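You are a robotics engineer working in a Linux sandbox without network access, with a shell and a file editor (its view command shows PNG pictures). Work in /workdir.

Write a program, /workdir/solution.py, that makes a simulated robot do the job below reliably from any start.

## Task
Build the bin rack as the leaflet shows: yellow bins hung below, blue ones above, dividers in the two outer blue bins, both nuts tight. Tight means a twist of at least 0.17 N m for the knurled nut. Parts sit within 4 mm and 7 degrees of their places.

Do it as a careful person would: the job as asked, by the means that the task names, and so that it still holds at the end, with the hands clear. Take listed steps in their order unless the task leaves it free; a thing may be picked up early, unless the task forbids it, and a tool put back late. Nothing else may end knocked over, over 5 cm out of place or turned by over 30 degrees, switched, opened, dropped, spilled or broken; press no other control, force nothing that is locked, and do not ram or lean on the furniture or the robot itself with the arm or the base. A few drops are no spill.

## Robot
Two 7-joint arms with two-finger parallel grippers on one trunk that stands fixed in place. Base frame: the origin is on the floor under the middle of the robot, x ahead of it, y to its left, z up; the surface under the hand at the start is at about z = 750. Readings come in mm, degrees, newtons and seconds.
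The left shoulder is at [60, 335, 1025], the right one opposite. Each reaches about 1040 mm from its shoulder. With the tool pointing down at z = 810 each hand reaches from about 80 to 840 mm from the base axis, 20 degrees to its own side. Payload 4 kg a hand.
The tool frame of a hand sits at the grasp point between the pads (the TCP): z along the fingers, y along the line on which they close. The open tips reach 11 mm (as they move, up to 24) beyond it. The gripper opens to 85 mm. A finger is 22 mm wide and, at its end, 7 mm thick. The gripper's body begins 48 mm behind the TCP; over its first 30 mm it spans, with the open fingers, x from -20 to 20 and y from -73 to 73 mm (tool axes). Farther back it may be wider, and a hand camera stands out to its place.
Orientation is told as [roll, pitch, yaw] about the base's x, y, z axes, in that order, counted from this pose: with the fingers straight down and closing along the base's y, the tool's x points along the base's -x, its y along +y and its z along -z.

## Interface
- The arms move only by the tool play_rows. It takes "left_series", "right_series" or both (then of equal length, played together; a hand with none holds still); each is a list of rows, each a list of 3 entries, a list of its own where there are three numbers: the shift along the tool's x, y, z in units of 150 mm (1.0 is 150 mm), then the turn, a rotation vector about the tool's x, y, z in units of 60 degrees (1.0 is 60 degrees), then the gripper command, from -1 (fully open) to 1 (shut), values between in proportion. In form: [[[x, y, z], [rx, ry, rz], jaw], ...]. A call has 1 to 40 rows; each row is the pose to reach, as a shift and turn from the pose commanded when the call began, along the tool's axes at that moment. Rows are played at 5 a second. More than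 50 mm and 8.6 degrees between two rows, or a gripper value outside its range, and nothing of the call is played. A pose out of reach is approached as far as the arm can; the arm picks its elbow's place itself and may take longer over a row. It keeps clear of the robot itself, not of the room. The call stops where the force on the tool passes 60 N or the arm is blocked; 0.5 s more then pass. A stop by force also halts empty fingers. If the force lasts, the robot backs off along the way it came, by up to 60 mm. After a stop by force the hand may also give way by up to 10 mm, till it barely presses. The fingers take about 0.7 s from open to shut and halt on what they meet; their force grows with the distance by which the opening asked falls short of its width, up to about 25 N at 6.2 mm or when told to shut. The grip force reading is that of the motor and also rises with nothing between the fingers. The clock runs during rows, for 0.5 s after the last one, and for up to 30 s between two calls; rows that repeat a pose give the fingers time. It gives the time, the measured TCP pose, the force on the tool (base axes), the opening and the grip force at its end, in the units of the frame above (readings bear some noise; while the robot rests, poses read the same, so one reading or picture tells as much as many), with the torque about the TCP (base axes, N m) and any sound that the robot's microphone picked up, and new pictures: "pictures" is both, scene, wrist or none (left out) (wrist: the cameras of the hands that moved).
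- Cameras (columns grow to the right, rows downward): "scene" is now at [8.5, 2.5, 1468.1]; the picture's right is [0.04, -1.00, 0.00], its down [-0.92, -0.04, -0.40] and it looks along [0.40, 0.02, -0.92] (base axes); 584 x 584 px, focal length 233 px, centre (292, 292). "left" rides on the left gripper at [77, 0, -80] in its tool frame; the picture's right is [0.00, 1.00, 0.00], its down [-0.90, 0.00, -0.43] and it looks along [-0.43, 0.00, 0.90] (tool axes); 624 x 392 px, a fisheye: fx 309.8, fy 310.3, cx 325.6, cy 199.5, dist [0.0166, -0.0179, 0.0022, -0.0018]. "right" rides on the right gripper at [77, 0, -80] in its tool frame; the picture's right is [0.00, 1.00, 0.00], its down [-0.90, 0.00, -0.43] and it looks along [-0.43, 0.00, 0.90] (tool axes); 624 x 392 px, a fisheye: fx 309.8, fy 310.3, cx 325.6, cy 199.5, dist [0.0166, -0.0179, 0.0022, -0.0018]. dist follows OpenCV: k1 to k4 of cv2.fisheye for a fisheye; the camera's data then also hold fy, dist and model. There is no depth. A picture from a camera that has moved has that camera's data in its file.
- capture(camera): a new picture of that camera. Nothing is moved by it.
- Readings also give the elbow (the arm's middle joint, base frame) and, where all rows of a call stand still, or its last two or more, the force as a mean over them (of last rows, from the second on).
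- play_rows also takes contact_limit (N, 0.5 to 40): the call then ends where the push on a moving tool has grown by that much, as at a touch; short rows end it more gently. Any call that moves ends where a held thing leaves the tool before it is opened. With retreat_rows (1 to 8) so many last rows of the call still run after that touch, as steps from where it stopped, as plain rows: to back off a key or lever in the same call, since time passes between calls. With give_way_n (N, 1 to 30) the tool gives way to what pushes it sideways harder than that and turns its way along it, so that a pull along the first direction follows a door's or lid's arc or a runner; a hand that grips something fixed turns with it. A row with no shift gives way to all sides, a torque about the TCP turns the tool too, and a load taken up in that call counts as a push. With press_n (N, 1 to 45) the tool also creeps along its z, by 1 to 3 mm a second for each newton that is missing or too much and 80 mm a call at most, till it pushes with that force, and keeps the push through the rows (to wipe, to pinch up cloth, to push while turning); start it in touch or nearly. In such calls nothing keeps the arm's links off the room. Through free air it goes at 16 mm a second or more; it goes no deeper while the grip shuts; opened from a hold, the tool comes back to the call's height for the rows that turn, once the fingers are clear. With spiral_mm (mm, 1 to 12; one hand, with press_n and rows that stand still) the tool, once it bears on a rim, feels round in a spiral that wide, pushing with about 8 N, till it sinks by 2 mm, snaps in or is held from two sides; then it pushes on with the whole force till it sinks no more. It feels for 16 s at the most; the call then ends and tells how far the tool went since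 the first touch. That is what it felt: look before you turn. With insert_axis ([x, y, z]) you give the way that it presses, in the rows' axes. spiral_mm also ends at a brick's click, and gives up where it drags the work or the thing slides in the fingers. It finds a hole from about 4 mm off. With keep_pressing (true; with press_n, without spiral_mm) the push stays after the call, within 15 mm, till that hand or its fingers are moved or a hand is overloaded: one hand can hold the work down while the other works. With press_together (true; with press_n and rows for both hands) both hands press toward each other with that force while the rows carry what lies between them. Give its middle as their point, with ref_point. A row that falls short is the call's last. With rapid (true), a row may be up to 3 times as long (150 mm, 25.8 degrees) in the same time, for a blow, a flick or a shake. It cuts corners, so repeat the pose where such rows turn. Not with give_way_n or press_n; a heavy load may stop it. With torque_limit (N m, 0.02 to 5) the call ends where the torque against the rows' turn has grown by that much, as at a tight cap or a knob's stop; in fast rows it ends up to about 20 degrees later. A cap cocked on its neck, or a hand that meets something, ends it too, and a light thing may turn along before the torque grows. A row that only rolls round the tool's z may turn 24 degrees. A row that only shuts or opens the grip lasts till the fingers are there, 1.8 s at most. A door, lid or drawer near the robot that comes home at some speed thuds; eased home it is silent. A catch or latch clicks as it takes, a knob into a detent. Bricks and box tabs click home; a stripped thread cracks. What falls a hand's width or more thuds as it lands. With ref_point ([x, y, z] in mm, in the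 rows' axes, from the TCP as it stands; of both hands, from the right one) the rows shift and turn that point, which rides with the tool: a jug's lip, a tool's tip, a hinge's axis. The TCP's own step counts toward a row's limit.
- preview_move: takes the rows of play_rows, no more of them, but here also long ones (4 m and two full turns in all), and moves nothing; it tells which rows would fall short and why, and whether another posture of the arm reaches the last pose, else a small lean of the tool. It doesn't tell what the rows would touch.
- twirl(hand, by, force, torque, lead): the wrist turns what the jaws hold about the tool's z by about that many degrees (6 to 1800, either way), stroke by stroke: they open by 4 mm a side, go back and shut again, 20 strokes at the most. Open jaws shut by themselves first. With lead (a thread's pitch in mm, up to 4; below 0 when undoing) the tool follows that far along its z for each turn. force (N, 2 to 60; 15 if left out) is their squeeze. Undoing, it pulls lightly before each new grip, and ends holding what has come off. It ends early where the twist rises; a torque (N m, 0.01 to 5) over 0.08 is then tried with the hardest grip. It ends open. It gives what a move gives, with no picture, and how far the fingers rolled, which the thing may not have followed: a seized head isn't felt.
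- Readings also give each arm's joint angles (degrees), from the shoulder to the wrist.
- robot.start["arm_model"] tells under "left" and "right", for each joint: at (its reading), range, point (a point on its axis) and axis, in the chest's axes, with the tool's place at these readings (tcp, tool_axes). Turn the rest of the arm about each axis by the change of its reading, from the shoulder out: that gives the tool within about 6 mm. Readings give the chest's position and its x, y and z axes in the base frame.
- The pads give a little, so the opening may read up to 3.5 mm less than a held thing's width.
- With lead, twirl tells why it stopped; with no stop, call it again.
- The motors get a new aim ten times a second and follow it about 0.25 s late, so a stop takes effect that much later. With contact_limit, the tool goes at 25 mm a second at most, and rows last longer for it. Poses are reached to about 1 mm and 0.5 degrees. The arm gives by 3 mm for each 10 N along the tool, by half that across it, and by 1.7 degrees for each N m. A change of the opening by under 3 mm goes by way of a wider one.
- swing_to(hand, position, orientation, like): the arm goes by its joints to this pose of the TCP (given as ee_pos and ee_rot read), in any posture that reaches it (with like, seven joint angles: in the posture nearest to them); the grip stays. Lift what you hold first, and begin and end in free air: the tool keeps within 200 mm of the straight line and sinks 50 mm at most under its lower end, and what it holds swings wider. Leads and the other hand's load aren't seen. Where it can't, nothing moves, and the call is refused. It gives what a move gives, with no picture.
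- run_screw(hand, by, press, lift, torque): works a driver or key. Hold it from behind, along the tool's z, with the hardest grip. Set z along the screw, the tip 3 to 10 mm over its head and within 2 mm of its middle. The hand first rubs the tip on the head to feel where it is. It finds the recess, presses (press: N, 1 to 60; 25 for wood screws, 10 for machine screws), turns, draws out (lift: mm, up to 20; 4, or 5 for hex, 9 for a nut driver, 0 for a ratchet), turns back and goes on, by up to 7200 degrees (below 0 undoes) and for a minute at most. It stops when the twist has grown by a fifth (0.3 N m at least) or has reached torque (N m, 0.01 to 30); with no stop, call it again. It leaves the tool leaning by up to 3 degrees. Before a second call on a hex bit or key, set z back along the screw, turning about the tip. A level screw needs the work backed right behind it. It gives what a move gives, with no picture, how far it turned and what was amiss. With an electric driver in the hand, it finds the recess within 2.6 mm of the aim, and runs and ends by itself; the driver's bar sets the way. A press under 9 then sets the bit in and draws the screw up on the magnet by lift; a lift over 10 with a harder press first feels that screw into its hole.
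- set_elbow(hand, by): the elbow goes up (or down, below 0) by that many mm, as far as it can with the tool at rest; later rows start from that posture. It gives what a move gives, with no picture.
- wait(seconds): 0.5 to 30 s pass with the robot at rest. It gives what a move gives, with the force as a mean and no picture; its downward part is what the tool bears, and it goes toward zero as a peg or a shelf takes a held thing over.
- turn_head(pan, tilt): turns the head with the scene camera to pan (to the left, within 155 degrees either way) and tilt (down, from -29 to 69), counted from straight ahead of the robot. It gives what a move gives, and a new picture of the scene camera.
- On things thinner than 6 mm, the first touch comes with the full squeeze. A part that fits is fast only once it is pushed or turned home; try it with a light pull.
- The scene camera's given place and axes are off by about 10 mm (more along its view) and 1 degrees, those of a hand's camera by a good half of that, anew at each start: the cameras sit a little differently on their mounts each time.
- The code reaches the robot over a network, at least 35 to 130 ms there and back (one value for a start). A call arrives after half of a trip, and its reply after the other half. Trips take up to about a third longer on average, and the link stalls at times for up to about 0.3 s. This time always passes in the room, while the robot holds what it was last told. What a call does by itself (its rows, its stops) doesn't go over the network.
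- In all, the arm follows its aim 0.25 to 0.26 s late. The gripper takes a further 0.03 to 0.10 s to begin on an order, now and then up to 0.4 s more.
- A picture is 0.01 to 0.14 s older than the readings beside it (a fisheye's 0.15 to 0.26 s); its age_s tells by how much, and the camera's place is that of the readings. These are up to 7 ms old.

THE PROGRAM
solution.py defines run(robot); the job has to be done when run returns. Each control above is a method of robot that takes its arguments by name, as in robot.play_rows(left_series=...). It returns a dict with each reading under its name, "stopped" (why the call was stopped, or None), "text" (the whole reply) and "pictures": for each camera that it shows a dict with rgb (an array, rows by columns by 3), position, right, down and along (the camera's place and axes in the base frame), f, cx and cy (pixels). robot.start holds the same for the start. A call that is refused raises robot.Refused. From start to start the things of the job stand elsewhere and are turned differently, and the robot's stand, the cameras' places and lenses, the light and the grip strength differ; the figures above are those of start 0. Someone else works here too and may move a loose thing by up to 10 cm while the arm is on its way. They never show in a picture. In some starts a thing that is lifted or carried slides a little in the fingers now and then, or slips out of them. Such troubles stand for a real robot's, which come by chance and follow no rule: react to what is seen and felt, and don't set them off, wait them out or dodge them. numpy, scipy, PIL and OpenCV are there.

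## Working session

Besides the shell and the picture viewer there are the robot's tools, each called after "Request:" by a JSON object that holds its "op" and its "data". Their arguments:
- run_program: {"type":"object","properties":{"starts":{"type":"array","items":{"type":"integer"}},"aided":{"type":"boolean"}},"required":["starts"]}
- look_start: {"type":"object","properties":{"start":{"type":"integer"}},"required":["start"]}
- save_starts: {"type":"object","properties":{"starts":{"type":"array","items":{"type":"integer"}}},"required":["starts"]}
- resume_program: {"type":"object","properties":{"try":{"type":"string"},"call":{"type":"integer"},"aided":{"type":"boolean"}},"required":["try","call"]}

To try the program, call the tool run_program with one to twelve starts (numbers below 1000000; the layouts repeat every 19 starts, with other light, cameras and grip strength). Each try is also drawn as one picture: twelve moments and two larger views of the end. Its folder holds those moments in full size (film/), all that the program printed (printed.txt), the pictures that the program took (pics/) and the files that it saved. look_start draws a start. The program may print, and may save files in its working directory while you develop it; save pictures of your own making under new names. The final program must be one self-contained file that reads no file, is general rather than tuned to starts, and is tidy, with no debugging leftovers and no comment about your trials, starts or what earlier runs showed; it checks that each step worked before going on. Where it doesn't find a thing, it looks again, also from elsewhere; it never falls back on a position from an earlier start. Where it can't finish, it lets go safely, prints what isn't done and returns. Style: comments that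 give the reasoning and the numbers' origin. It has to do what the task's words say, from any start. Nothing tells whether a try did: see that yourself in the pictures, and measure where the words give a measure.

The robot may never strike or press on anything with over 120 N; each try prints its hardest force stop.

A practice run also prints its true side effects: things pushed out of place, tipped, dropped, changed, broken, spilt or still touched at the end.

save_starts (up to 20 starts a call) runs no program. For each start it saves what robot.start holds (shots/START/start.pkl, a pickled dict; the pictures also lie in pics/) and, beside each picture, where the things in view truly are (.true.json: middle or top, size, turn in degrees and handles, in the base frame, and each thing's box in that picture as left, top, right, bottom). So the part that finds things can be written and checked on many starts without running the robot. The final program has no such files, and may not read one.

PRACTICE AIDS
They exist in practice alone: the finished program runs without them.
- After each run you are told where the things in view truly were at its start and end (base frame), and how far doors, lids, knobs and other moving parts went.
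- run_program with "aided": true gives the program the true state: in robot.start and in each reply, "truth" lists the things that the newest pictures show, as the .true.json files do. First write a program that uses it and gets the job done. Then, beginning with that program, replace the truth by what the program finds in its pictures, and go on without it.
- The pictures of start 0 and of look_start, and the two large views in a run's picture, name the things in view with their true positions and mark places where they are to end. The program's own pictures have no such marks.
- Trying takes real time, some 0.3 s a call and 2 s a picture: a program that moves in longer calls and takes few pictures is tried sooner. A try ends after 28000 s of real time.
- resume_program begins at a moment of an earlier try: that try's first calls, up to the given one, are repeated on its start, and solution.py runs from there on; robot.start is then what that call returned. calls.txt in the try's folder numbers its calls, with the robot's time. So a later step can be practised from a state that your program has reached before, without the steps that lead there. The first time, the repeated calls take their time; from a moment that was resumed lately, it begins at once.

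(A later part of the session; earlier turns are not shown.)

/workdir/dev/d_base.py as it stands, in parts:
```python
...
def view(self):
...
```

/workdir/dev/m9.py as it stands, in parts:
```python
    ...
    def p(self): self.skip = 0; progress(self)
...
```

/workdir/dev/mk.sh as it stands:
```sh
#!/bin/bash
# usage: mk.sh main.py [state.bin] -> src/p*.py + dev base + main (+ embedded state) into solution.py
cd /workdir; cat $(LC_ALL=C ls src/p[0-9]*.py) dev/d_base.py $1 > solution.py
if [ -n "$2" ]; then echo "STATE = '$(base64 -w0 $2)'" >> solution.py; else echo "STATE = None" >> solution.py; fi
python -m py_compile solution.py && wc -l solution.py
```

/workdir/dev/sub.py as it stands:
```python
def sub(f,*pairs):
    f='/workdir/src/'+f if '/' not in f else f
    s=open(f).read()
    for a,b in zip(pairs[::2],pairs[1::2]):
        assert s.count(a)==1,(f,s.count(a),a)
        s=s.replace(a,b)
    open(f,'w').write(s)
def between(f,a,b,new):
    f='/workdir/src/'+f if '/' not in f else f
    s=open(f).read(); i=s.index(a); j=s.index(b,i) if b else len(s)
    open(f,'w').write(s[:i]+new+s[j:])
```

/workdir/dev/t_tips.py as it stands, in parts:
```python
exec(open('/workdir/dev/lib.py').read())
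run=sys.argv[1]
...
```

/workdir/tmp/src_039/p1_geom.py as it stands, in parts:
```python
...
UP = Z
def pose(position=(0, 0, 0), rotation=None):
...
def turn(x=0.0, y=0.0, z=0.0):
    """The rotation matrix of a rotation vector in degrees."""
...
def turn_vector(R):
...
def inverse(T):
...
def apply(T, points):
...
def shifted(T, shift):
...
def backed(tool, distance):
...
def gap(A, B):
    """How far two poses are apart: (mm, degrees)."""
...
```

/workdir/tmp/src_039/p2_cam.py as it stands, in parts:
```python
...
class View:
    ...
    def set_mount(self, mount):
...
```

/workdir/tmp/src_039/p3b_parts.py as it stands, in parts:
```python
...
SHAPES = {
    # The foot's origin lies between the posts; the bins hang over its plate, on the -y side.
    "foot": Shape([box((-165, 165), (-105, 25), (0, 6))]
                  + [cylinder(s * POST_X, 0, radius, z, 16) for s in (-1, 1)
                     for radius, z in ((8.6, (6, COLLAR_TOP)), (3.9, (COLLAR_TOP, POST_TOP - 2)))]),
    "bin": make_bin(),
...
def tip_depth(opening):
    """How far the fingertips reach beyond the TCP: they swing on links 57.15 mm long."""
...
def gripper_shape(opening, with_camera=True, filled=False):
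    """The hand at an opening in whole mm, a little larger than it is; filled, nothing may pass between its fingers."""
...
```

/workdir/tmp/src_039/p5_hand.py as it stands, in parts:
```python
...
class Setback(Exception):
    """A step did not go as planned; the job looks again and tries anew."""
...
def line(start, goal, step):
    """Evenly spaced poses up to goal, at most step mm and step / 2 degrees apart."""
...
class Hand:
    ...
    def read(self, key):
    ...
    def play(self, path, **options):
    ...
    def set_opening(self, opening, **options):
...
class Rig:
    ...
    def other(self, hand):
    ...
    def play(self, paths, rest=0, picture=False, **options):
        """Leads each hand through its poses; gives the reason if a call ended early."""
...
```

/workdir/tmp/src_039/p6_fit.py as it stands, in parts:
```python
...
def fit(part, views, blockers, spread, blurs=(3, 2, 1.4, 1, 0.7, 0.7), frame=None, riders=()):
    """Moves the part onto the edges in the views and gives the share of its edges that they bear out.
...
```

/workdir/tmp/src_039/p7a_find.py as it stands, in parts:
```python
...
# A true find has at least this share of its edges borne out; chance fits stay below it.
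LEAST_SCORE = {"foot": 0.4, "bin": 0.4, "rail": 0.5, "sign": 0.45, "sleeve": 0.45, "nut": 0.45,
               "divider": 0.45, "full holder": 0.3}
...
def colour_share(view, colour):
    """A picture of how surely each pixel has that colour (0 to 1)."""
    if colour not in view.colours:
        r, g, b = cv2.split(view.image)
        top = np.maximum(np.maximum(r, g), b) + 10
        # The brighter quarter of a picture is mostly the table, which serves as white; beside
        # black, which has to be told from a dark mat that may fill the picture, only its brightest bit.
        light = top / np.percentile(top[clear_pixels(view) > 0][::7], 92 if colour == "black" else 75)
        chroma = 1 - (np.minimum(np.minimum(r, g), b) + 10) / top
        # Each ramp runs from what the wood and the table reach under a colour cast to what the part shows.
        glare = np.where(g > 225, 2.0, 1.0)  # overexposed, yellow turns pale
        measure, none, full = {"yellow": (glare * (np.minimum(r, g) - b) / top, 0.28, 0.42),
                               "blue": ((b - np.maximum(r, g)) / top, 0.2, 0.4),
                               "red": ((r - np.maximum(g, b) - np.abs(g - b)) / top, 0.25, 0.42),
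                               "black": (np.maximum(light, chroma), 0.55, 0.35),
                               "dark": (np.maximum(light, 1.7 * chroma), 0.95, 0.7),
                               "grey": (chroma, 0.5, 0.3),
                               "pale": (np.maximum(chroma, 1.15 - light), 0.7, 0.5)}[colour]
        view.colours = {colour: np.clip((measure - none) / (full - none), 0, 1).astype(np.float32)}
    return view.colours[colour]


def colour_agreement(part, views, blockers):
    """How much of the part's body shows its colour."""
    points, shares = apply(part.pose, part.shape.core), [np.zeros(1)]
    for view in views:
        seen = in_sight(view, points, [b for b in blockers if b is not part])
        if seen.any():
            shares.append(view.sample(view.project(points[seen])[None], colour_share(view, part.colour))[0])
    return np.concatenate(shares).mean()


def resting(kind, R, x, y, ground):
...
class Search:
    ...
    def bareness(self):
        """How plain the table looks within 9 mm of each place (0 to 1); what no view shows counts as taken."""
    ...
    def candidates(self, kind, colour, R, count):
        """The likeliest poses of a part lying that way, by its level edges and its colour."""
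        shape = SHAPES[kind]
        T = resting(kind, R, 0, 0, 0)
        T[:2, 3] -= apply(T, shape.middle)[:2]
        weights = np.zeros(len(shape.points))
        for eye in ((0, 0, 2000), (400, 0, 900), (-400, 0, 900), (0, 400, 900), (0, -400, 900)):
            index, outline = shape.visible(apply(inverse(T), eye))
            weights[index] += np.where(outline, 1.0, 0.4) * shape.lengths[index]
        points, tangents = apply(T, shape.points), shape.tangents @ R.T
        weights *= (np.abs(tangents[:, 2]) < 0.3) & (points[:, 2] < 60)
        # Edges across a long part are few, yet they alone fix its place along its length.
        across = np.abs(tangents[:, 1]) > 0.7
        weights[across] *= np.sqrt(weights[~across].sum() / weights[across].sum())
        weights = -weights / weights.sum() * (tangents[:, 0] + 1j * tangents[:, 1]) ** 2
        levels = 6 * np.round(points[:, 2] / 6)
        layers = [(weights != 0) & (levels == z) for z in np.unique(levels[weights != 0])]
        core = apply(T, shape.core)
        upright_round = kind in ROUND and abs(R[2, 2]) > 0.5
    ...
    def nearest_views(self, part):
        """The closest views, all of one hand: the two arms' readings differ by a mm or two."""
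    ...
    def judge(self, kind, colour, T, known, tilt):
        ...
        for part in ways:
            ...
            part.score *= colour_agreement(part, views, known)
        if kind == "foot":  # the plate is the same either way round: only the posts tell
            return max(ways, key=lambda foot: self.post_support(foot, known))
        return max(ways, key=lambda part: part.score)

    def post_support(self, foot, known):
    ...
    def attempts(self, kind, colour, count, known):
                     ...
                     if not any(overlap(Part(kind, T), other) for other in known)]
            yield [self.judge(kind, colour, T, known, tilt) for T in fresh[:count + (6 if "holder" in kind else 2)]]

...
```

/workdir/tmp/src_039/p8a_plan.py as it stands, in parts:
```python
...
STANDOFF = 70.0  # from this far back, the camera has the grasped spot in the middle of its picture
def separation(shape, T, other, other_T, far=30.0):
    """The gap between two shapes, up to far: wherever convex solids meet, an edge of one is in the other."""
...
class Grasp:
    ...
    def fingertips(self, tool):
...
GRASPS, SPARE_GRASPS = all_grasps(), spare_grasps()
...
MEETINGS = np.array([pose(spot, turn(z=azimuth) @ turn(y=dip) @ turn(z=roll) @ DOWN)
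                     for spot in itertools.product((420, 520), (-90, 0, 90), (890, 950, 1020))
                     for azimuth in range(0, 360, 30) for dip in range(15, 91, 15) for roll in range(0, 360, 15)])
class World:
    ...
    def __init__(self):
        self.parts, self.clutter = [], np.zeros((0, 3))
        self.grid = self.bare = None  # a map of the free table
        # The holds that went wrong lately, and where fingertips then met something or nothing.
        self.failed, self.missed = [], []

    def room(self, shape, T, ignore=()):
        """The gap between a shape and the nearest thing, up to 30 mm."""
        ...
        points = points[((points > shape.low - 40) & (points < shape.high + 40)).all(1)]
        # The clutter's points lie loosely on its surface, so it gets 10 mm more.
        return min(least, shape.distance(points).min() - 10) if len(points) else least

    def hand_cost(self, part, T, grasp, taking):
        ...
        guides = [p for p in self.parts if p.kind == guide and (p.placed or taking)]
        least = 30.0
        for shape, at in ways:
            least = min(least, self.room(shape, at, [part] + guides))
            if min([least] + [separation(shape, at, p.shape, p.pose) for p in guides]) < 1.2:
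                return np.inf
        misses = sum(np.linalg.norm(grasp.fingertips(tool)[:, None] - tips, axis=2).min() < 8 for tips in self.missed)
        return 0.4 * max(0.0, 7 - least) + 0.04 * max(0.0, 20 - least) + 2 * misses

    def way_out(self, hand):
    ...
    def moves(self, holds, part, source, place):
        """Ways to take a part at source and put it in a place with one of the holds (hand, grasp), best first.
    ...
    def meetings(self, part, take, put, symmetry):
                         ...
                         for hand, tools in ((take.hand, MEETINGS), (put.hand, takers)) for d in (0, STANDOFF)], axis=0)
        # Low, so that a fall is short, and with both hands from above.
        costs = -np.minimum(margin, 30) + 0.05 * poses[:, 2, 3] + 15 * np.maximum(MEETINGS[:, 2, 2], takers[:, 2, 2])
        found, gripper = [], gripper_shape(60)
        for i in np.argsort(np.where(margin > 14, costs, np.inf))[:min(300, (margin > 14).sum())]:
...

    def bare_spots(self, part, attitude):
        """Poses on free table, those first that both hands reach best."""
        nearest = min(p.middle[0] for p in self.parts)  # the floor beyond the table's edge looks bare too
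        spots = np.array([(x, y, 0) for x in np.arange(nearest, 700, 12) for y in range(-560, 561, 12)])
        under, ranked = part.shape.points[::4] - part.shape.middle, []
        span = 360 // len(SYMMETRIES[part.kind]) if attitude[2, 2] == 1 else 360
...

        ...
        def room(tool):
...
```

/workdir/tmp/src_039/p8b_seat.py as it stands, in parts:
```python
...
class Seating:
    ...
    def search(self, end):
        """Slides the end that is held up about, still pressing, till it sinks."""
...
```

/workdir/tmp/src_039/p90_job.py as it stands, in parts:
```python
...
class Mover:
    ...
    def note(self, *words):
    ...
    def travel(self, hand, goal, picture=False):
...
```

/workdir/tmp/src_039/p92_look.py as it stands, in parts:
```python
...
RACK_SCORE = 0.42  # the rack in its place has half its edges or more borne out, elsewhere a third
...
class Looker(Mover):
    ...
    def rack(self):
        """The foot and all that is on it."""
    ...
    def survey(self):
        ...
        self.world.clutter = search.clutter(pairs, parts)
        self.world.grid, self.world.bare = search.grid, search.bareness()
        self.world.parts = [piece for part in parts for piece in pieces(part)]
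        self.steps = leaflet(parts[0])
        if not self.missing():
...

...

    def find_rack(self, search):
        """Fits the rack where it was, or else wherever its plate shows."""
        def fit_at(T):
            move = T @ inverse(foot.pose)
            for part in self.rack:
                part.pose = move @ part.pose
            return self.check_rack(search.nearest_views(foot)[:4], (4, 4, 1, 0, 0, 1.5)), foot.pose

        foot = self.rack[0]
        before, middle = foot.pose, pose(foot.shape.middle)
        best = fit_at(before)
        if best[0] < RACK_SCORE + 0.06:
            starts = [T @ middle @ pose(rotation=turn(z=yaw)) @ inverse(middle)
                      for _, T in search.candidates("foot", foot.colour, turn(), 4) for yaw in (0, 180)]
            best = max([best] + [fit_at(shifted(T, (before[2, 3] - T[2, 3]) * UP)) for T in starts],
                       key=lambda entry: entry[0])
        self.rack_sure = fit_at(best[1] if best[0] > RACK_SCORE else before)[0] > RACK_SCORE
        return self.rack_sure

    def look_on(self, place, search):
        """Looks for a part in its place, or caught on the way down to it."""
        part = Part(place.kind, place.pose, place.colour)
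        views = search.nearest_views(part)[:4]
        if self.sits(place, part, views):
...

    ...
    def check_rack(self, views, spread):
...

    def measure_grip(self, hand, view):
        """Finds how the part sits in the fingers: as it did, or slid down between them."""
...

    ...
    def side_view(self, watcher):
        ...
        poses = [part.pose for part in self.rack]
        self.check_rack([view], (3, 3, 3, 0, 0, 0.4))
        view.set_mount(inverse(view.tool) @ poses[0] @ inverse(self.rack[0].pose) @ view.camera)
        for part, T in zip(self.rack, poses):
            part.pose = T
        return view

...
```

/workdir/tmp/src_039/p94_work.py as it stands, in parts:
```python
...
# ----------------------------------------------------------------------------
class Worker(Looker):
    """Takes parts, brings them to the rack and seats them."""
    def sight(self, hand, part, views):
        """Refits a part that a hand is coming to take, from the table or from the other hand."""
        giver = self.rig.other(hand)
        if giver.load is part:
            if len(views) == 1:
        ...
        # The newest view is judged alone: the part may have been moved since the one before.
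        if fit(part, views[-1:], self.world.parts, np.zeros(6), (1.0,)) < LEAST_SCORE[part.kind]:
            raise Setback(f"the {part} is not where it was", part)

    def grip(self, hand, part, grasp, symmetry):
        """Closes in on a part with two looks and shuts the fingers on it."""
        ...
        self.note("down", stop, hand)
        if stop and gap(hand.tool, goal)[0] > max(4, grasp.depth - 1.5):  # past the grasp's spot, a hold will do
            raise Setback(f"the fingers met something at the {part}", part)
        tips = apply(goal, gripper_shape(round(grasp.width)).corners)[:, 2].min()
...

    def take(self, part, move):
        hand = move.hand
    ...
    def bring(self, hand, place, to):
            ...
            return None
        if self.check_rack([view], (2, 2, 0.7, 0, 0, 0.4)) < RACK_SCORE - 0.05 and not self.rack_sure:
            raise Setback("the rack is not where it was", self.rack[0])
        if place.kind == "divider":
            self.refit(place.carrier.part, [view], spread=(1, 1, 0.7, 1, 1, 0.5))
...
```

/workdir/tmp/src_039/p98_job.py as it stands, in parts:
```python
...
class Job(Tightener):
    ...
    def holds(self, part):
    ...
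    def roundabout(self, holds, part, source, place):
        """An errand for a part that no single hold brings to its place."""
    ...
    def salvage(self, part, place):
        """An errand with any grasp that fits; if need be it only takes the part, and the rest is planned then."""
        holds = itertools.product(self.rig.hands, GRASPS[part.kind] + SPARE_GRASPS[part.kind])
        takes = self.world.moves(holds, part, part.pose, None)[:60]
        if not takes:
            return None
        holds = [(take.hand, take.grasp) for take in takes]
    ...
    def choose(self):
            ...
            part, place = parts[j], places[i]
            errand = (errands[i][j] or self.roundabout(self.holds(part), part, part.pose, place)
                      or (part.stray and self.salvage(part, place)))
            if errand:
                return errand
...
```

View /workdir/tmp/a.png

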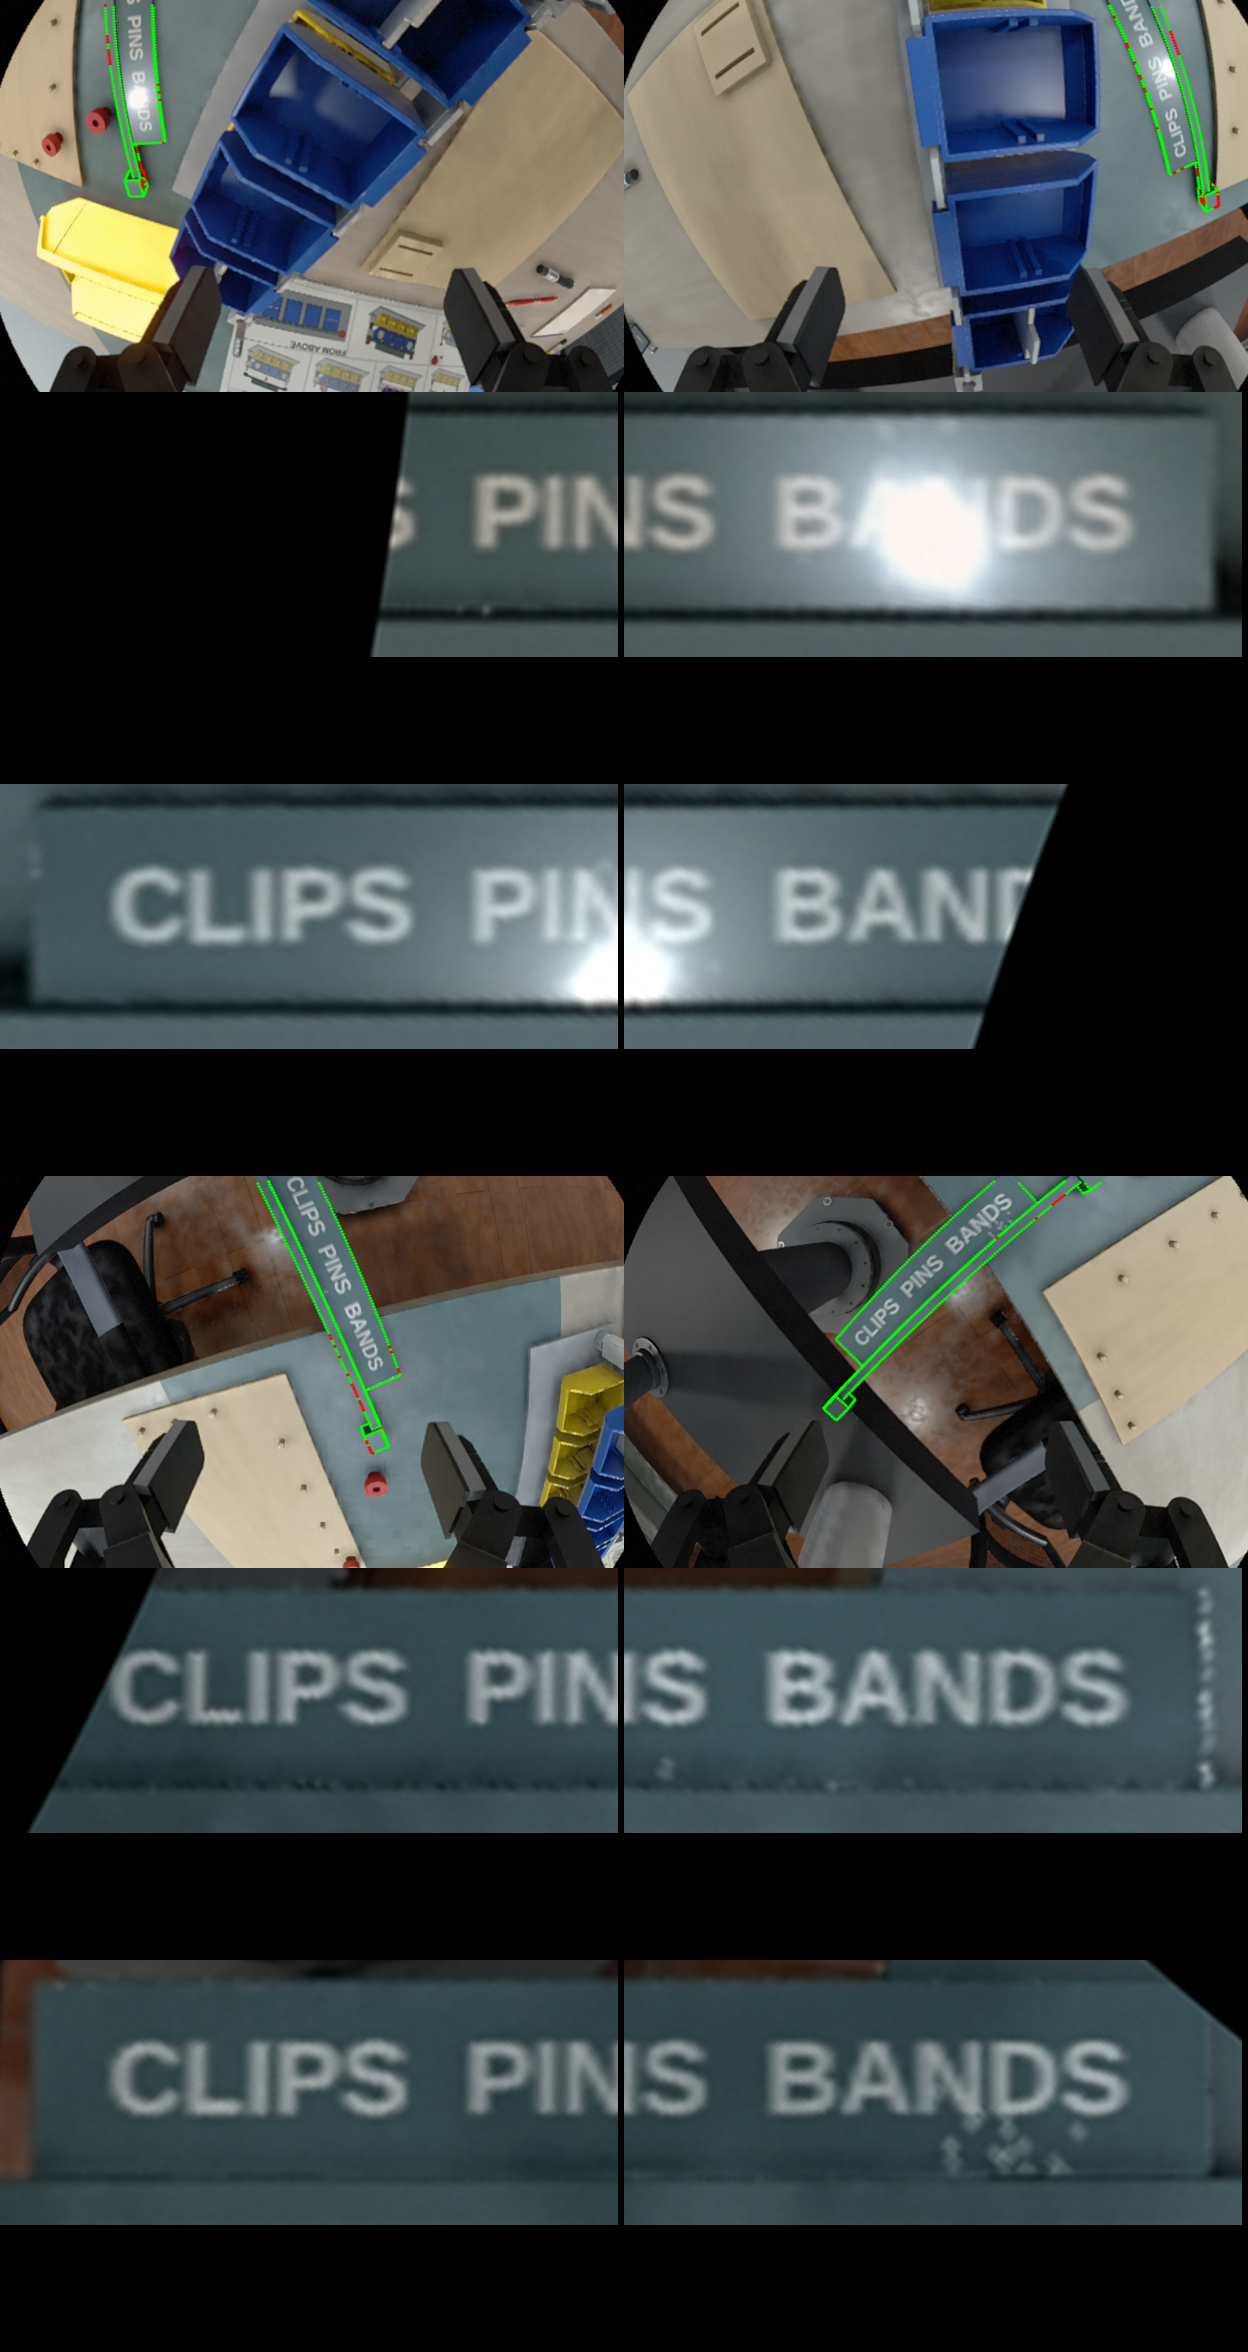

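```bash
cd /workdir; cat > tmp/ed.py <<'EOF'
exec(open('/workdir/dev/sub.py').read())
# A, B
sub('p7a_find.py',
'LEAST_SCORE = {"foot": 0.4,', 'LEAST_SCORE = {"foot": 0.47,',
'''                               "grey": (chroma, 0.5, 0.3),
''','''                               "cool": ((r - b) / top, 0.25, 0.1),
                               "grey": (chroma, 0.5, 0.3),
''',
'''def colour_agreement(part, views, blockers):
    """How much of the part's body shows its colour."""
    points, shares = apply(part.pose, part.shape.core), [np.zeros(1)]
''','''def colour_shown(kind, colour, R):
    """A standing sign looks dark; lying, it shows its teal face with white letters and the lamp's glare."""
    return "cool" if kind == "sign" and abs(R[2, 2]) < 0.7 else colour


def colour_agreement(part, views, blockers):
    """How much of the part's body shows its colour."""
    points, shares = apply(part.pose, part.shape.core), [np.zeros(1)]
    colour = colour_shown(part.kind, part.colour, part.pose)
''',
'colour_share(view, part.colour))[0])','colour_share(view, colour))[0])',
'''        shape = SHAPES[kind]
        T = resting(kind, R, 0, 0, 0)
''','''        shape, colour = SHAPES[kind], colour_shown(kind, colour, R)
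        T = resting(kind, R, 0, 0, 0)
''',
'weights[~across].sum() / weights[across].sum())','weights[~across].sum() / (weights[across].sum() + 1e-6))',
'''        if kind == "foot":  # the plate is the same either way round: only the posts tell
            return max(ways, key=lambda foot: self.post_support(foot, known))
''','''            if kind == "foot":  # its plate is the same either way round, and much like a board: the posts tell
                part.score = min(part.score, self.post_support(part, known))
''',
'''count + (6 if "holder" in kind else 2)]]''','''count + (2 if kind in GRASPS else 7)]]''')
between('p92_look.py','    def find_rack(self, search):','    def look_on(','''    def find_rack(self, search):
        """Fits the rack where it was, or else where its plate shows within the reach of a shove."""
        def fit_at(T):
            move = T @ inverse(foot.pose)
            for part in self.rack:
                part.pose = move @ part.pose
            for _ in range(2):  # one fit covers a few mm
                score = self.check_rack(search.nearest_views(foot)[:4], (4, 4, 1, 0, 0, 1.5))
            return min(score, search.post_support(foot, self.world.parts)) if self.rack == [foot] else score, foot.pose

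        foot = self.rack[0]
        before, middle = foot.pose, pose(foot.shape.middle)
        best = fit_at(before)
        if best[0] < RACK_SCORE + 0.06:
            plates = [T @ middle for _, T in search.candidates("foot", foot.colour, turn(), 40)]
            plates = [T for T in plates if gap(T, before @ middle)[0] < 160][:6]
            starts = [T @ pose(rotation=turn(z=yaw)) @ inverse(middle) for T in plates for yaw in (0, 180)]
            best = max([best] + [fit_at(shifted(T, (before[2, 3] - T[2, 3]) * UP)) for T in starts],
                       key=lambda entry: entry[0])
        self.rack_sure = fit_at(best[1] if best[0] > RACK_SCORE else before)[0] > RACK_SCORE
        return self.rack_sure

''')
sub('p92_look.py',
'''        self.check_rack([view], (3, 3, 3, 0, 0, 0.4))
        view.set_mount(inverse(view.tool) @ poses[0] @ inverse(self.rack[0].pose) @ view.camera)
        for part, T in zip(self.rack, poses):
            part.pose = T
''','''        score = self.check_rack([view], (3, 3, 3, 0, 0, 0.4))
        view.set_mount(inverse(view.tool) @ poses[0] @ inverse(self.rack[0].pose) @ view.camera)
        for part, T in zip(self.rack, poses):
            part.pose = T
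        self.trust_rack(score + 0.03)
''',
'''    def measure_grip(self, hand, view):''','''    def trust_rack(self, score):
        """A single view that doubts the rack's place calls for a search, unless one has just found it there."""
        if score < RACK_SCORE - 0.05 and not self.rack_sure:
            raise Setback("the rack is not where it was", self.rack[0])

    def measure_grip(self, hand, view):''',
'''        self.world.grid, self.world.bare = search.grid, search.bareness()
''','''        self.world.grid, self.world.bare = search.grid, search.bareness()
        self.world.front = min(part.middle[0] for part in parts)
''')
sub('p92_look.py','self.trust_rack(score + 0.03)','self.trust_rack(score)')
sub('p94_work.py',
'''        if self.check_rack([view], (2, 2, 0.7, 0, 0, 0.4)) < RACK_SCORE - 0.05 and not self.rack_sure:
            raise Setback("the rack is not where it was", self.rack[0])
''','''        self.trust_rack(self.check_rack([view], (2, 2, 0.7, 0, 0, 0.4)))
''',
# D
'''        if fit(part, views[-1:], self.world.parts, np.zeros(6), (1.0,)) < LEAST_SCORE[part.kind]:
''','''        score = fit(part, views[-1:], self.world.parts, np.zeros(6), (1.0,))
        if part.stray and part.seen < FEW_EDGES:  # it lies hidden from this side: the fingers have to find it
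            part.pose = before
        elif score < LEAST_SCORE[part.kind]:
''',
'''        giver = self.rig.other(hand)
        if giver.load is part:''','''        giver, before = self.rig.other(hand), part.pose
        if giver.load is part:''',
'''class Worker(Looker):''','''FEW_EDGES = 12  # edge samples, some 30 mm of outline: a view that shows fewer tells nothing


class Worker(Looker):''',
# C
'''        if stop and gap(hand.tool, goal)[0] > max(4, grasp.depth - 1.5):  # past the grasp's spot, a hold will do
            raise''','''        # Past the grasp's spot a hold will do; for a fallen part, which may lie against a board's edge, any hold.
        pinches_it = part.stray and separation(gripper_shape(int(grasp.width) - 1), hand.tool, part.shape, part.pose) < 0
        if stop and gap(hand.tool, goal)[0] > max(4, grasp.depth - 1.5) and not pinches_it:
            raise''')
sub('p98_job.py',
'''        takes = self.world.moves(holds, part, part.pose, None)[:60]
''','''        takes = self.world.moves(holds, part, part.pose, None)
        takes = [take for take in takes[:60] if take.cost < takes[0].cost + 2.5]
''',
'''            errand = (errands[i][j] or self.roundabout(self.holds(part), part, part.pose, place)
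                      or (part.stray and self.salvage(part, place)))
''','''            errand = errands[i][j] or self.roundabout(self.holds(part), part, part.pose, place)
            if part.stray and (not errand or errand.take.cost > 5):  # a tight hold, or one that has failed
                errand = self.salvage(part, place)
''')
# E, F
sub('p8a_plan.py',
'''        # The clutter's points lie loosely on its surface, so it gets 10 mm more.
        return min(least, shape.distance(points).min() - 10) if len(points) else least
''','''        if not len(points):
            return least
        # The clutter's points lie loosely on its surface, so it gets 10 mm more; there a touch is not certain.
        distance = shape.distance(points).min()
        return min(least, max(distance - 10, (distance - 6) / 5))
''',
'''        least = 30.0
        for shape, at in ways:
            least = min(least, self.room(shape, at, [part] + guides))
            if min([least] + [separation(shape, at, p.shape, p.pose) for p in guides]) < 1.2:
                return np.inf
''','''        # Pictures place things to about a mm; for a fallen part a brush is risked if nothing else will do.
        least, needed = 30.0, -0.5 if taking and part.stray else 1.2
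        for shape, at in ways:
            least = min(least, self.room(shape, at, [part] + guides))
            if min([least] + [separation(shape, at, p.shape, p.pose) for p in guides]) < needed:
                return np.inf
''',
'''        return 0.4 * max(0.0, 7 - least) + 0.04 * max(0.0, 20 - least) + 2 * misses
''','''        return np.maximum(0, np.array([1.2, 7, 20]) - least) @ [3, 0.4, 0.04] + 2 * misses
''',
'''        self.grid = self.bare = None  # a map of the free table
''','''        self.grid = self.bare = None  # a map of the free table
        self.front = None  # the least x at which a part lay: the table's edge is not much nearer
''',
'itertools.product((420, 520), (-90, 0, 90)','itertools.product((420, 510, 600), (-90, 0, 90)',
'''        # Low, so that a fall is short, and with both hands from above.
        costs = -np.minimum(margin, 30) + 0.05 * poses[:, 2, 3] + 15 * np.maximum(MEETINGS[:, 2, 2], takers[:, 2, 2])
''','''        # Low and over the table, so that a fall is short, and with both hands from above.
        costs = (0.05 * poses[:, 2, 3] + 0.15 * np.maximum(0, self.front + 50 - (poses @ np.r_[part.shape.middle, 1])[:, 0])
                 + 15 * np.maximum(MEETINGS[:, 2, 2], takers[:, 2, 2]) - np.minimum(margin, 30))
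''',
'''        nearest = min(p.middle[0] for p in self.parts)  # the floor beyond the table's edge looks bare too
        spots = np.array([(x, y, 0) for x in np.arange(nearest, 700, 12) for y in range(-560, 561, 12)])
''','''        spots = np.array([(x, y, 0) for x in np.arange(self.front, 700, 12) for y in range(-560, 561, 12)])
''')
EOF
python tmp/ed.py; grep -n "def state" -A28 dev/lib.py; cat dev/d_base.py | head -80
```

```text
37:def state(run, call):
38-    d=sorted(glob.glob(f'/workdir/runs/{run}*'))[-1] if '/' not in run else run
39-    job,x=_U(io.BytesIO(zlib.decompress(open(f'{d}/state{call:04d}.bin','rb').read()))).load()[:2]
40-    job.__dict__.setdefault('first',None); job.world.__dict__.setdefault('missed',[])
41-    for p in job.world.parts: p.__dict__.setdefault('stray',False)
42-    return job,x
43-def pic(path, opening, mount):
44-    j=json.load(open(path+'.json')); j['rgb']=cv2.imread(path+'.png')[...,::-1]
45-    return View(j,opening,mount)
46-_PICS={}
47-def load_obs(d,n):
48-    if '/' not in d: d=sorted(glob.glob(f'/workdir/runs/{d}*'))[-1]
49-    o=pickle.load(open(f'{d}/{n}.pkl','rb'))
50-    if d not in _PICS:
51-        fs=sorted(glob.glob(f'{d}/pics/*t.json'),key=lambda f:int(f.split('/')[-1].split('_')[0])); _PICS[d]=[(f[:-5],json.load(open(f))) for f in fs]
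52-    views=[]
53-    for name,tool,camera,opening,*key in o['views']:
54-        eye=apply(tool,MOUNT[:3,3])
55-        c=[f for f,j in _PICS[d] if f.endswith(name) and np.linalg.norm(eye-j['position'])<0.06]
56-        vs=[pic(f,opening,inverse(tool)@camera) for f in c]
57-        if key: vs=[v for v in vs if int(v.rgb.sum())==key[0]]
58-        v=vs[0]; v.hand=name; views.append(v)
59-    o['views']=views; k,T,c=o['part']; o['part']=Part(k,T,c)
60-    ps=[]
61-    for k,T,c,pl in o['parts']: p=Part(k,T,c); p.placed=pl; ps.append(p)
62-    o['parts']=ps
63-    if 'bodies' in o: o['bodies']=[Part('hand',T,shape=gripper_shape(w)) for T,w in o['bodies']]
64-    return o
65-def fake_reading(job):


# ---------------- development only ----------------
import re, pickle, base64, time, zlib, copyreg, os
np.set_printoptions(precision=2, suppress=True, linewidth=200)
LOG = open('dev.txt', 'w')
def vec(A, B):
    D = inverse(A) @ B
    return np.r_[D[:3, 3], turn_vector(D)]
def overlay(v, parts, blockers, z=2):
    im = cv2.resize((255 * (v.rgb[..., ::-1] / 255.) ** 0.7).astype('u1'), None, fx=z, fy=z, interpolation=cv2.INTER_CUBIC)
    for p in parts:
        s = Sight.of_part(v, p, blockers)
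        if len(s.points) < 2: continue
        s.equations(p.pose, 0.8)
        for u, w in zip(v.project(apply(p.pose, s.points)), s.support):
            cv2.circle(im, tuple(np.round(((u + .5) * z - .5) * 16).astype(int)), 13, (0, 255, 0) if w > 0.25 else (0, 0, 255), -1, cv2.LINE_AA, 4)
    return im
CALLS = [0]; SHOT = [0]
_call = Rig.call
def call(self, control, **a):
    CALLS[0] += 1
    r = _call(self, control, **a)
    if control not in ('play_rows', 'wait', 'preview_move') or 'short' in r['text'] or (r['stopped'] and 'as was asked' not in r['stopped']) or any(k in a for k in ('press_n', 'torque_limit')):
        print(f'  #{CALLS[0]} {control}', {k: v for k, v in a.items() if 'series' not in k}, '|', ' / '.join(l for l in r['text'].split('\n') if not l.startswith(('left_', 'right_', 'time_s', 'chest', 'head')) and 'joints allow' not in l)[:400], file=LOG, flush=True)
    return r
Rig.call = call
_view = Hand.view
VIEWS = open('views.txt', 'w')
def view(self):
    v = _view(self); o = self.rig.other(self)
    print((CALLS[0], self.name, v.opening, apply(v.tool, MOUNT[:3, 3]).round(2).tolist(), o.tool.round(4).tolist(), round(max(o.opening, o.order))), file=VIEWS, flush=True)
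    return v
Hand.view = view
def tag(m): return f"{m.hand.name[0].upper()}{m.grasp.width:.0f}/{np.degrees(np.arccos(-m.grasp.pose[2,2])):.0f}"
def describe(job, e):
    t = f"{e.part} {e.part.middle.astype(int)} {tag(e.take)}" + (f">{tag(e.put)}" if e.meetings else '')
    if not e.place: t += '->TAKE ONLY'
    elif e.place not in job.open_places(): t += f"->STATION{e.place.pose[:3,3].astype(int)}"
    return t + f"={e.cost:.1f}"
PROBING = []
def probe(job, hand, nut, yaw, lean_, way):
    """The twist about the stud against the hand's turn, in small steps."""
    spot = nut.pose[:3, 3]
    for way in ([1] if way > 0 else [1, -1]):
        hand.set_opening(NUT_OPENING); job.onto_nut(hand, nut_hold(spot, yaw, lean_))
        def twist():
            w = []
            for _ in range(4): job.rig.call('wait', seconds=0.5); w.append(hand.wrench)
            f, m = np.mean(w, 0).reshape(2, 3)
            return (m + np.cross(hand.tool[:3, 3] - spot, f) / 1000)[2]
        zero = twist(); hand.set_opening(0, rest=1); out = []
        for a in (0, 1, 2, 3, 4, 6, 8, 12, 16, 22, 30):
            hand.play(line(hand.aim, nut_hold(spot, yaw - way * a, lean_), 3), rest=1); out.append('%d:%.2f' % (a, twist() - zero))
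        print('PROBE', way, lean_, ' '.join(out), file=LOG, flush=True)
        hand.set_opening(NUT_OPENING); job.follow(hand, hand.way(nut_hold(spot + 3 * UP, yaw, lean_)))
def note(self, what, *w):
    if what == 'STEP': return snap(self)
    if what == 'BROUGHT': return snap(self, hand=w[0], place=w[1], watcher=w[2])
    if what == 'PROBE': return probe(self, *w) if PROBING else None
    if what == 'PLAN': w = [describe(self, w[0])]
    out = [f'#{CALLS[0]} t{self.rig.reading["time_s"]:.0f}', what]
    if what == 'leg' and max(w[-1]) < 1 and max(abs(w[3])) < 2.5 and not w[2]: out[0] = '~' + out[0]
    if what in ('down', 'lifted', 'open') and not (what != 'open' and w[0]) or not self.steps: out[0] = '~' + out[0]
    if w and isinstance(w[0], Part) and len(w) == 4:
        p, before, views, score = w
        out += [str(p), np.round(p.pose[:3, 3], 1), 'd', vec(before, p.pose), '%.2f' % score, 'seen %.0f' % getattr(p, 'seen', -1)]
        if self.steps:
            SHOT[0] += 1; out.append(f'o{SHOT[0]:03d}')
            ps = [p] if p.kind != 'foot' else [q for q in self.world.parts if q.placed]
            pickle.dump(dict(views=[(v.hand.name, v.tool, v.camera, v.opening, int(v.rgb.sum())) for v in views], bodies=[(h.tool, round(h.opening)) for h in self.rig.hands], grasp=[h.grasp and h.grasp.pose for h in self.rig.hands], part=(p.kind, p.pose, p.colour), before=before,
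                             parts=[(q.kind, q.pose, q.colour, q.placed) for q in self.world.parts if q is not p]), open(f'o{SHOT[0]:03d}.pkl', 'wb'))
            cv2.imwrite(f'o{SHOT[0]:03d}.jpg', overlay(views[-1], ps, self.world.parts), [1, 85])
    else:
        for x in w:
            if isinstance(x, Hand): out += ['e', np.round(vec(x.aim, x.tool), 1), 'F', np.round(x.read('force') @ x.tool[:3, :3], 1), 'M', x.read('moment') @ x.tool[:3, :3], 'w', x.opening]
            elif isinstance(x, str) and 'stopped in row' in x: out.append('STOP' + x[14:18] + ('touch' if 'as was asked' in x else x[30:80]))
            elif isinstance(x, float): out.append('%.2f' % x)
            else: out.append(x)
    print(re.sub(r'\[ ', '[', re.sub(' +', ' ', ' '.join(map(str, out)))), file=LOG, flush=True)
```

```bash
cd /workdir; cat > tmp/ed.py <<'EOF'
exec(open('/workdir/dev/sub.py').read())
between('p94_work.py','    def grip(self','    def take(self','''    def close_in(self, hand, part, grasp, goal):
        """The last of the way to the grasp, by touch."""
        stop = hand.play([backed(goal, 32), *line(backed(goal, 32), goal, 3)], rest=1, contact_limit=5)
        self.note("down", stop, hand)
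        lying = not self.rig.other(hand).load
        swing = (tip_depth(grasp.width) - tip_depth(grasp.wide)) * -goal[2, 2]  # the tips go down as they close
        if stop and gap(hand.tool, goal)[0] > max(4, grasp.depth - 1.5):
            # Past the grasp's spot a hold will do; for a fallen part, which may lie against a board, any hold.
            closed = gripper_shape(int(grasp.width) - 1), shifted(hand.tool, swing * UP)
            if not (lying and part.stray and separation(*closed, part.shape, part.pose) < 0):
                raise Setback(f"the fingers met something at the {part}", part)
        tips = apply(goal, gripper_shape(round(grasp.width)).corners)[:, 2].min()
        if stop or (lying and tips < apply(part.pose, part.shape.corners)[:, 2].min() + 1.5):
            if not stop:  # nearer to what the part lies on than a picture can tell: touch that
                hand.play(line(hand.aim, shifted(goal, -(swing + 4) * UP), 0.7), contact_limit=2.5)
            hand.play([shifted(hand.tool, swing * UP)], rest=1)

    def grip(self, hand, part, grasp, symmetry):
        """Comes to a part with two looks and shuts the fingers on it."""
        self.world.failed.append((hand, grasp))
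        hand.order, hand.grasp, hand.tries = grasp.wide, grasp, 0
        held, views = symmetry @ grasp.pose, []
        self.travel(hand, backed(part.pose @ held, STANDOFF), picture=True)
        views.append(hand.view())
        self.sight(hand, part, views)
        self.world.missed.append(grasp.fingertips(part.pose @ held))
        if hand.play(line(hand.aim, backed(part.pose @ held, 32), 8), rest=2, picture=True, contact_limit=6):
            raise Setback(f"the fingers met something above the {part}", part)
        views.append(hand.view())
        self.sight(hand, part, views)
        self.close_in(hand, part, grasp, part.pose @ held)
        hand.set_opening(0, rest=1)
        self.note("shut", hand.opening, grasp.width, hand)
        if not hand.holds or hand.opening > grasp.width + 2.5:
            raise Setback(f"the grip on the {part} reads {hand.opening} mm", part)
        self.world.missed.pop()
        # The pads have centred the part and turned it flat to them.
        slip = inverse(hand.tool) @ part.pose @ held
        hand.grip = pose(slip[:3, 3] * [1, 0, 1], turn(y=turn_vector(slip)[1])) @ inverse(grasp.pose)
        hand.load, part.pose = part, hand.tool @ hand.grip

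''')
sub('/workdir/dev/lib.py',"job.world.__dict__.setdefault('missed',[])","job.world.__dict__.setdefault('missed',[]); job.world.__dict__.setdefault('front',430)")
EOF
python tmp/ed.py; head -12 dev/lib.py; for b in 033 034 035 036 037 038; do grep -h "refit foot" runs/$b*/dev.txt | grep -v '^~' | awk '{for(i=1;i<=NF;i++) if($i=="seen") print $(i-1), $(i+1)}'; done | sort -n | awk '{n++; if($1<0.46) printf "%s/%s ", $1,$2} END{print "\n" n}' | cut -c1-1500
```

```text
import pickle,sys,time,glob,json
for f in sorted(glob.glob('/workdir/src/p[0-9]*.py')): exec(compile(open(f).read(),f,'exec'))
np.set_printoptions(precision=2,suppress=True,linewidth=170)
NM={'small bin':'bin','bin rail':'rail','header sign':'sign','rack foot':'foot','spacer sleeve':'sleeve','bin divider':'divider'}
def truth(s):
    out=[]
    for o in json.load(open(f'/workdir/shots/{s%19}/pics/000_scene.true.json'))['things']:
        k=NM[o['name']]; T=pose([*o['centre'][:2],o['centre'][2]-o['size'][2]/2],turn(z=o['yaw']))
        if k=='foot': T=T@pose([0,40,0])
        p=Part(k,T); p.tilt=o['tilt']; out.append(p)
    return out
def survey(s):
0.06/3887 0.06/5042 0.06/5131 0.06/5202 0.07/4840 0.07/5053 0.07/5083 0.07/5166 0.07/5224 0.07/5253 0.07/5414 0.07/5442 0.07/5459 0.07/5467 0.07/5494 0.07/5593 0.07/5666 0.08/4427 0.08/5388 0.08/5781 0.09/3109 0.09/3627 0.09/3892 0.09/4292 0.09/4410 0.09/5104 0.09/5176 0.09/5672 0.09/5739 0.09/5776 0.10/4636 0.10/4823 0.10/4926 0.10/4974 0.11/4199 0.11/4793 0.11/4957 0.11/5058 0.11/5169 0.11/5387 0.11/5938 0.11/6084 0.12/1693 0.12/4387 0.12/4396 0.12/4703 0.12/4845 0.12/4910 0.12/4943 0.12/4996 0.12/5235 0.12/5363 0.12/5792 0.12/6477 0.13/4391 0.13/4830 0.13/4942 0.13/5023 0.13/5118 0.13/5227 0.13/5340 0.14/1562 0.14/1686 0.14/4969 0.14/5223 0.14/5467 0.14/5606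 0.14/5823 0.14/6099 0.15/1650 0.15/4113 0.16/1442 0.16/4621 0.17/1564 0.17/1710 0.17/1758 0.17/4401 0.17/4501 0.17/5280 0.18/1625 0.18/4753 0.18/4931 0.18/4955 0.19/4285 0.19/4782 0.19/4926 0.20/1256 0.20/1662 0.20/4597 0.21/1307 0.21/4645 0.21/4916 0.21/5431 0.23/1820 0.24/1654 0.25/1546 0.25/246 0.25/420 0.25/427 0.25/4798 0.25/638 0.25/638 0.26/1455 0.26/1785 0.26/420 0.26/423 0.26/428 0.26/429 0.26/4885 0.26/635 0.26/637 0.26/638 0.26/639 0.27/4746 0.28/1557 0.29/1292 0.30/1568 0.30/1725 0.30/1907 0.31/1865 0.32/5023 0.33/1748 0.33/4141 0.33/4141 0.34/236 0.36/319 0.37/1316 0.37/1641 0.37/1702 0.37/315 0.38/1641 0.39/421 0.40/1250 0.40/1250 0.40/4901 0.40/4901 0.40/4906 0.40/4906 0.41/1487 0.41/1730 0.41/1852 0.42/1753 0.42/1754 0.42/334 0.42/3728 0.43/1657 0.43/1658 0.43/295 0.43/3731 0.43/3732 0.43/377 0.43/4668 
1730grep: runs/034*/dev.txt: No such file or directory
```

```bash
cd /workdir; export OMP_NUM_THREADS=1; dev/mk.sh dev/m8.py; (timeout 560 python dev/t_rec.py 43 68 54 63 > tmp/r1.txt 2>&1 &  timeout 560 python dev/t_rec.py 64 48 2 23 > tmp/r2.txt 2>&1; wait); cat tmp/r1.txt tmp/r2.txt | cut -c1-300 | head -30
```

```text
2967 solution.py
43 sign tilt 102 all=True [(203, 2), (1, 102)] sign [ 490 -233  756] L8/13c3.0>R3/0c0.0=6.3 way [0. 0. 1.] 39+4s
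68 sign tilt 96 all=True [(388, 0), (455, 2), (456, 2), (2, 94)] sign [ 310 -169  752] R8/5c3.0>L3/0c0.0=6.3 way [0. 0. 1.] 5+3s
54 sleeve tilt 90 all=True [(310, 1), (1, 88)] sleeve [ 753 -206  759] R20/41c2.5=11.4 way [-0.58 -0.58  0.57] 3+3s
63 divider tilt 90 all=True [(71, 0), (124, 2), (159, 2), (196, 0), (0, 89)] divider [627 -49 750] L46/1c3.0>R3/0c0.0->STATION[534 -42 840]=10.3 way [-0.3   0.3   0.91] 2+4s
64 sleeve tilt 90 all=True [(7, 93)] sleeve [ 560 -249  754] L20/49c3.5=5.8 way [0. 0. 1.] 6+21s
48 rail tilt 90 all=False [(2, 89), (116, 88)] rail [ 480 -154  765] L36/3c3.0>R3/0c0.5=6.5 way [0.02 0.04 1.  ] 12+4s
2 divider tilt 90 all=True [(1, 90)] SETBACK no hand can bring the divider to its place 3+0s
23 nut tilt None all=True [(2, 60)] SETBACK no hand can bring the nut to its place 1+0s
```

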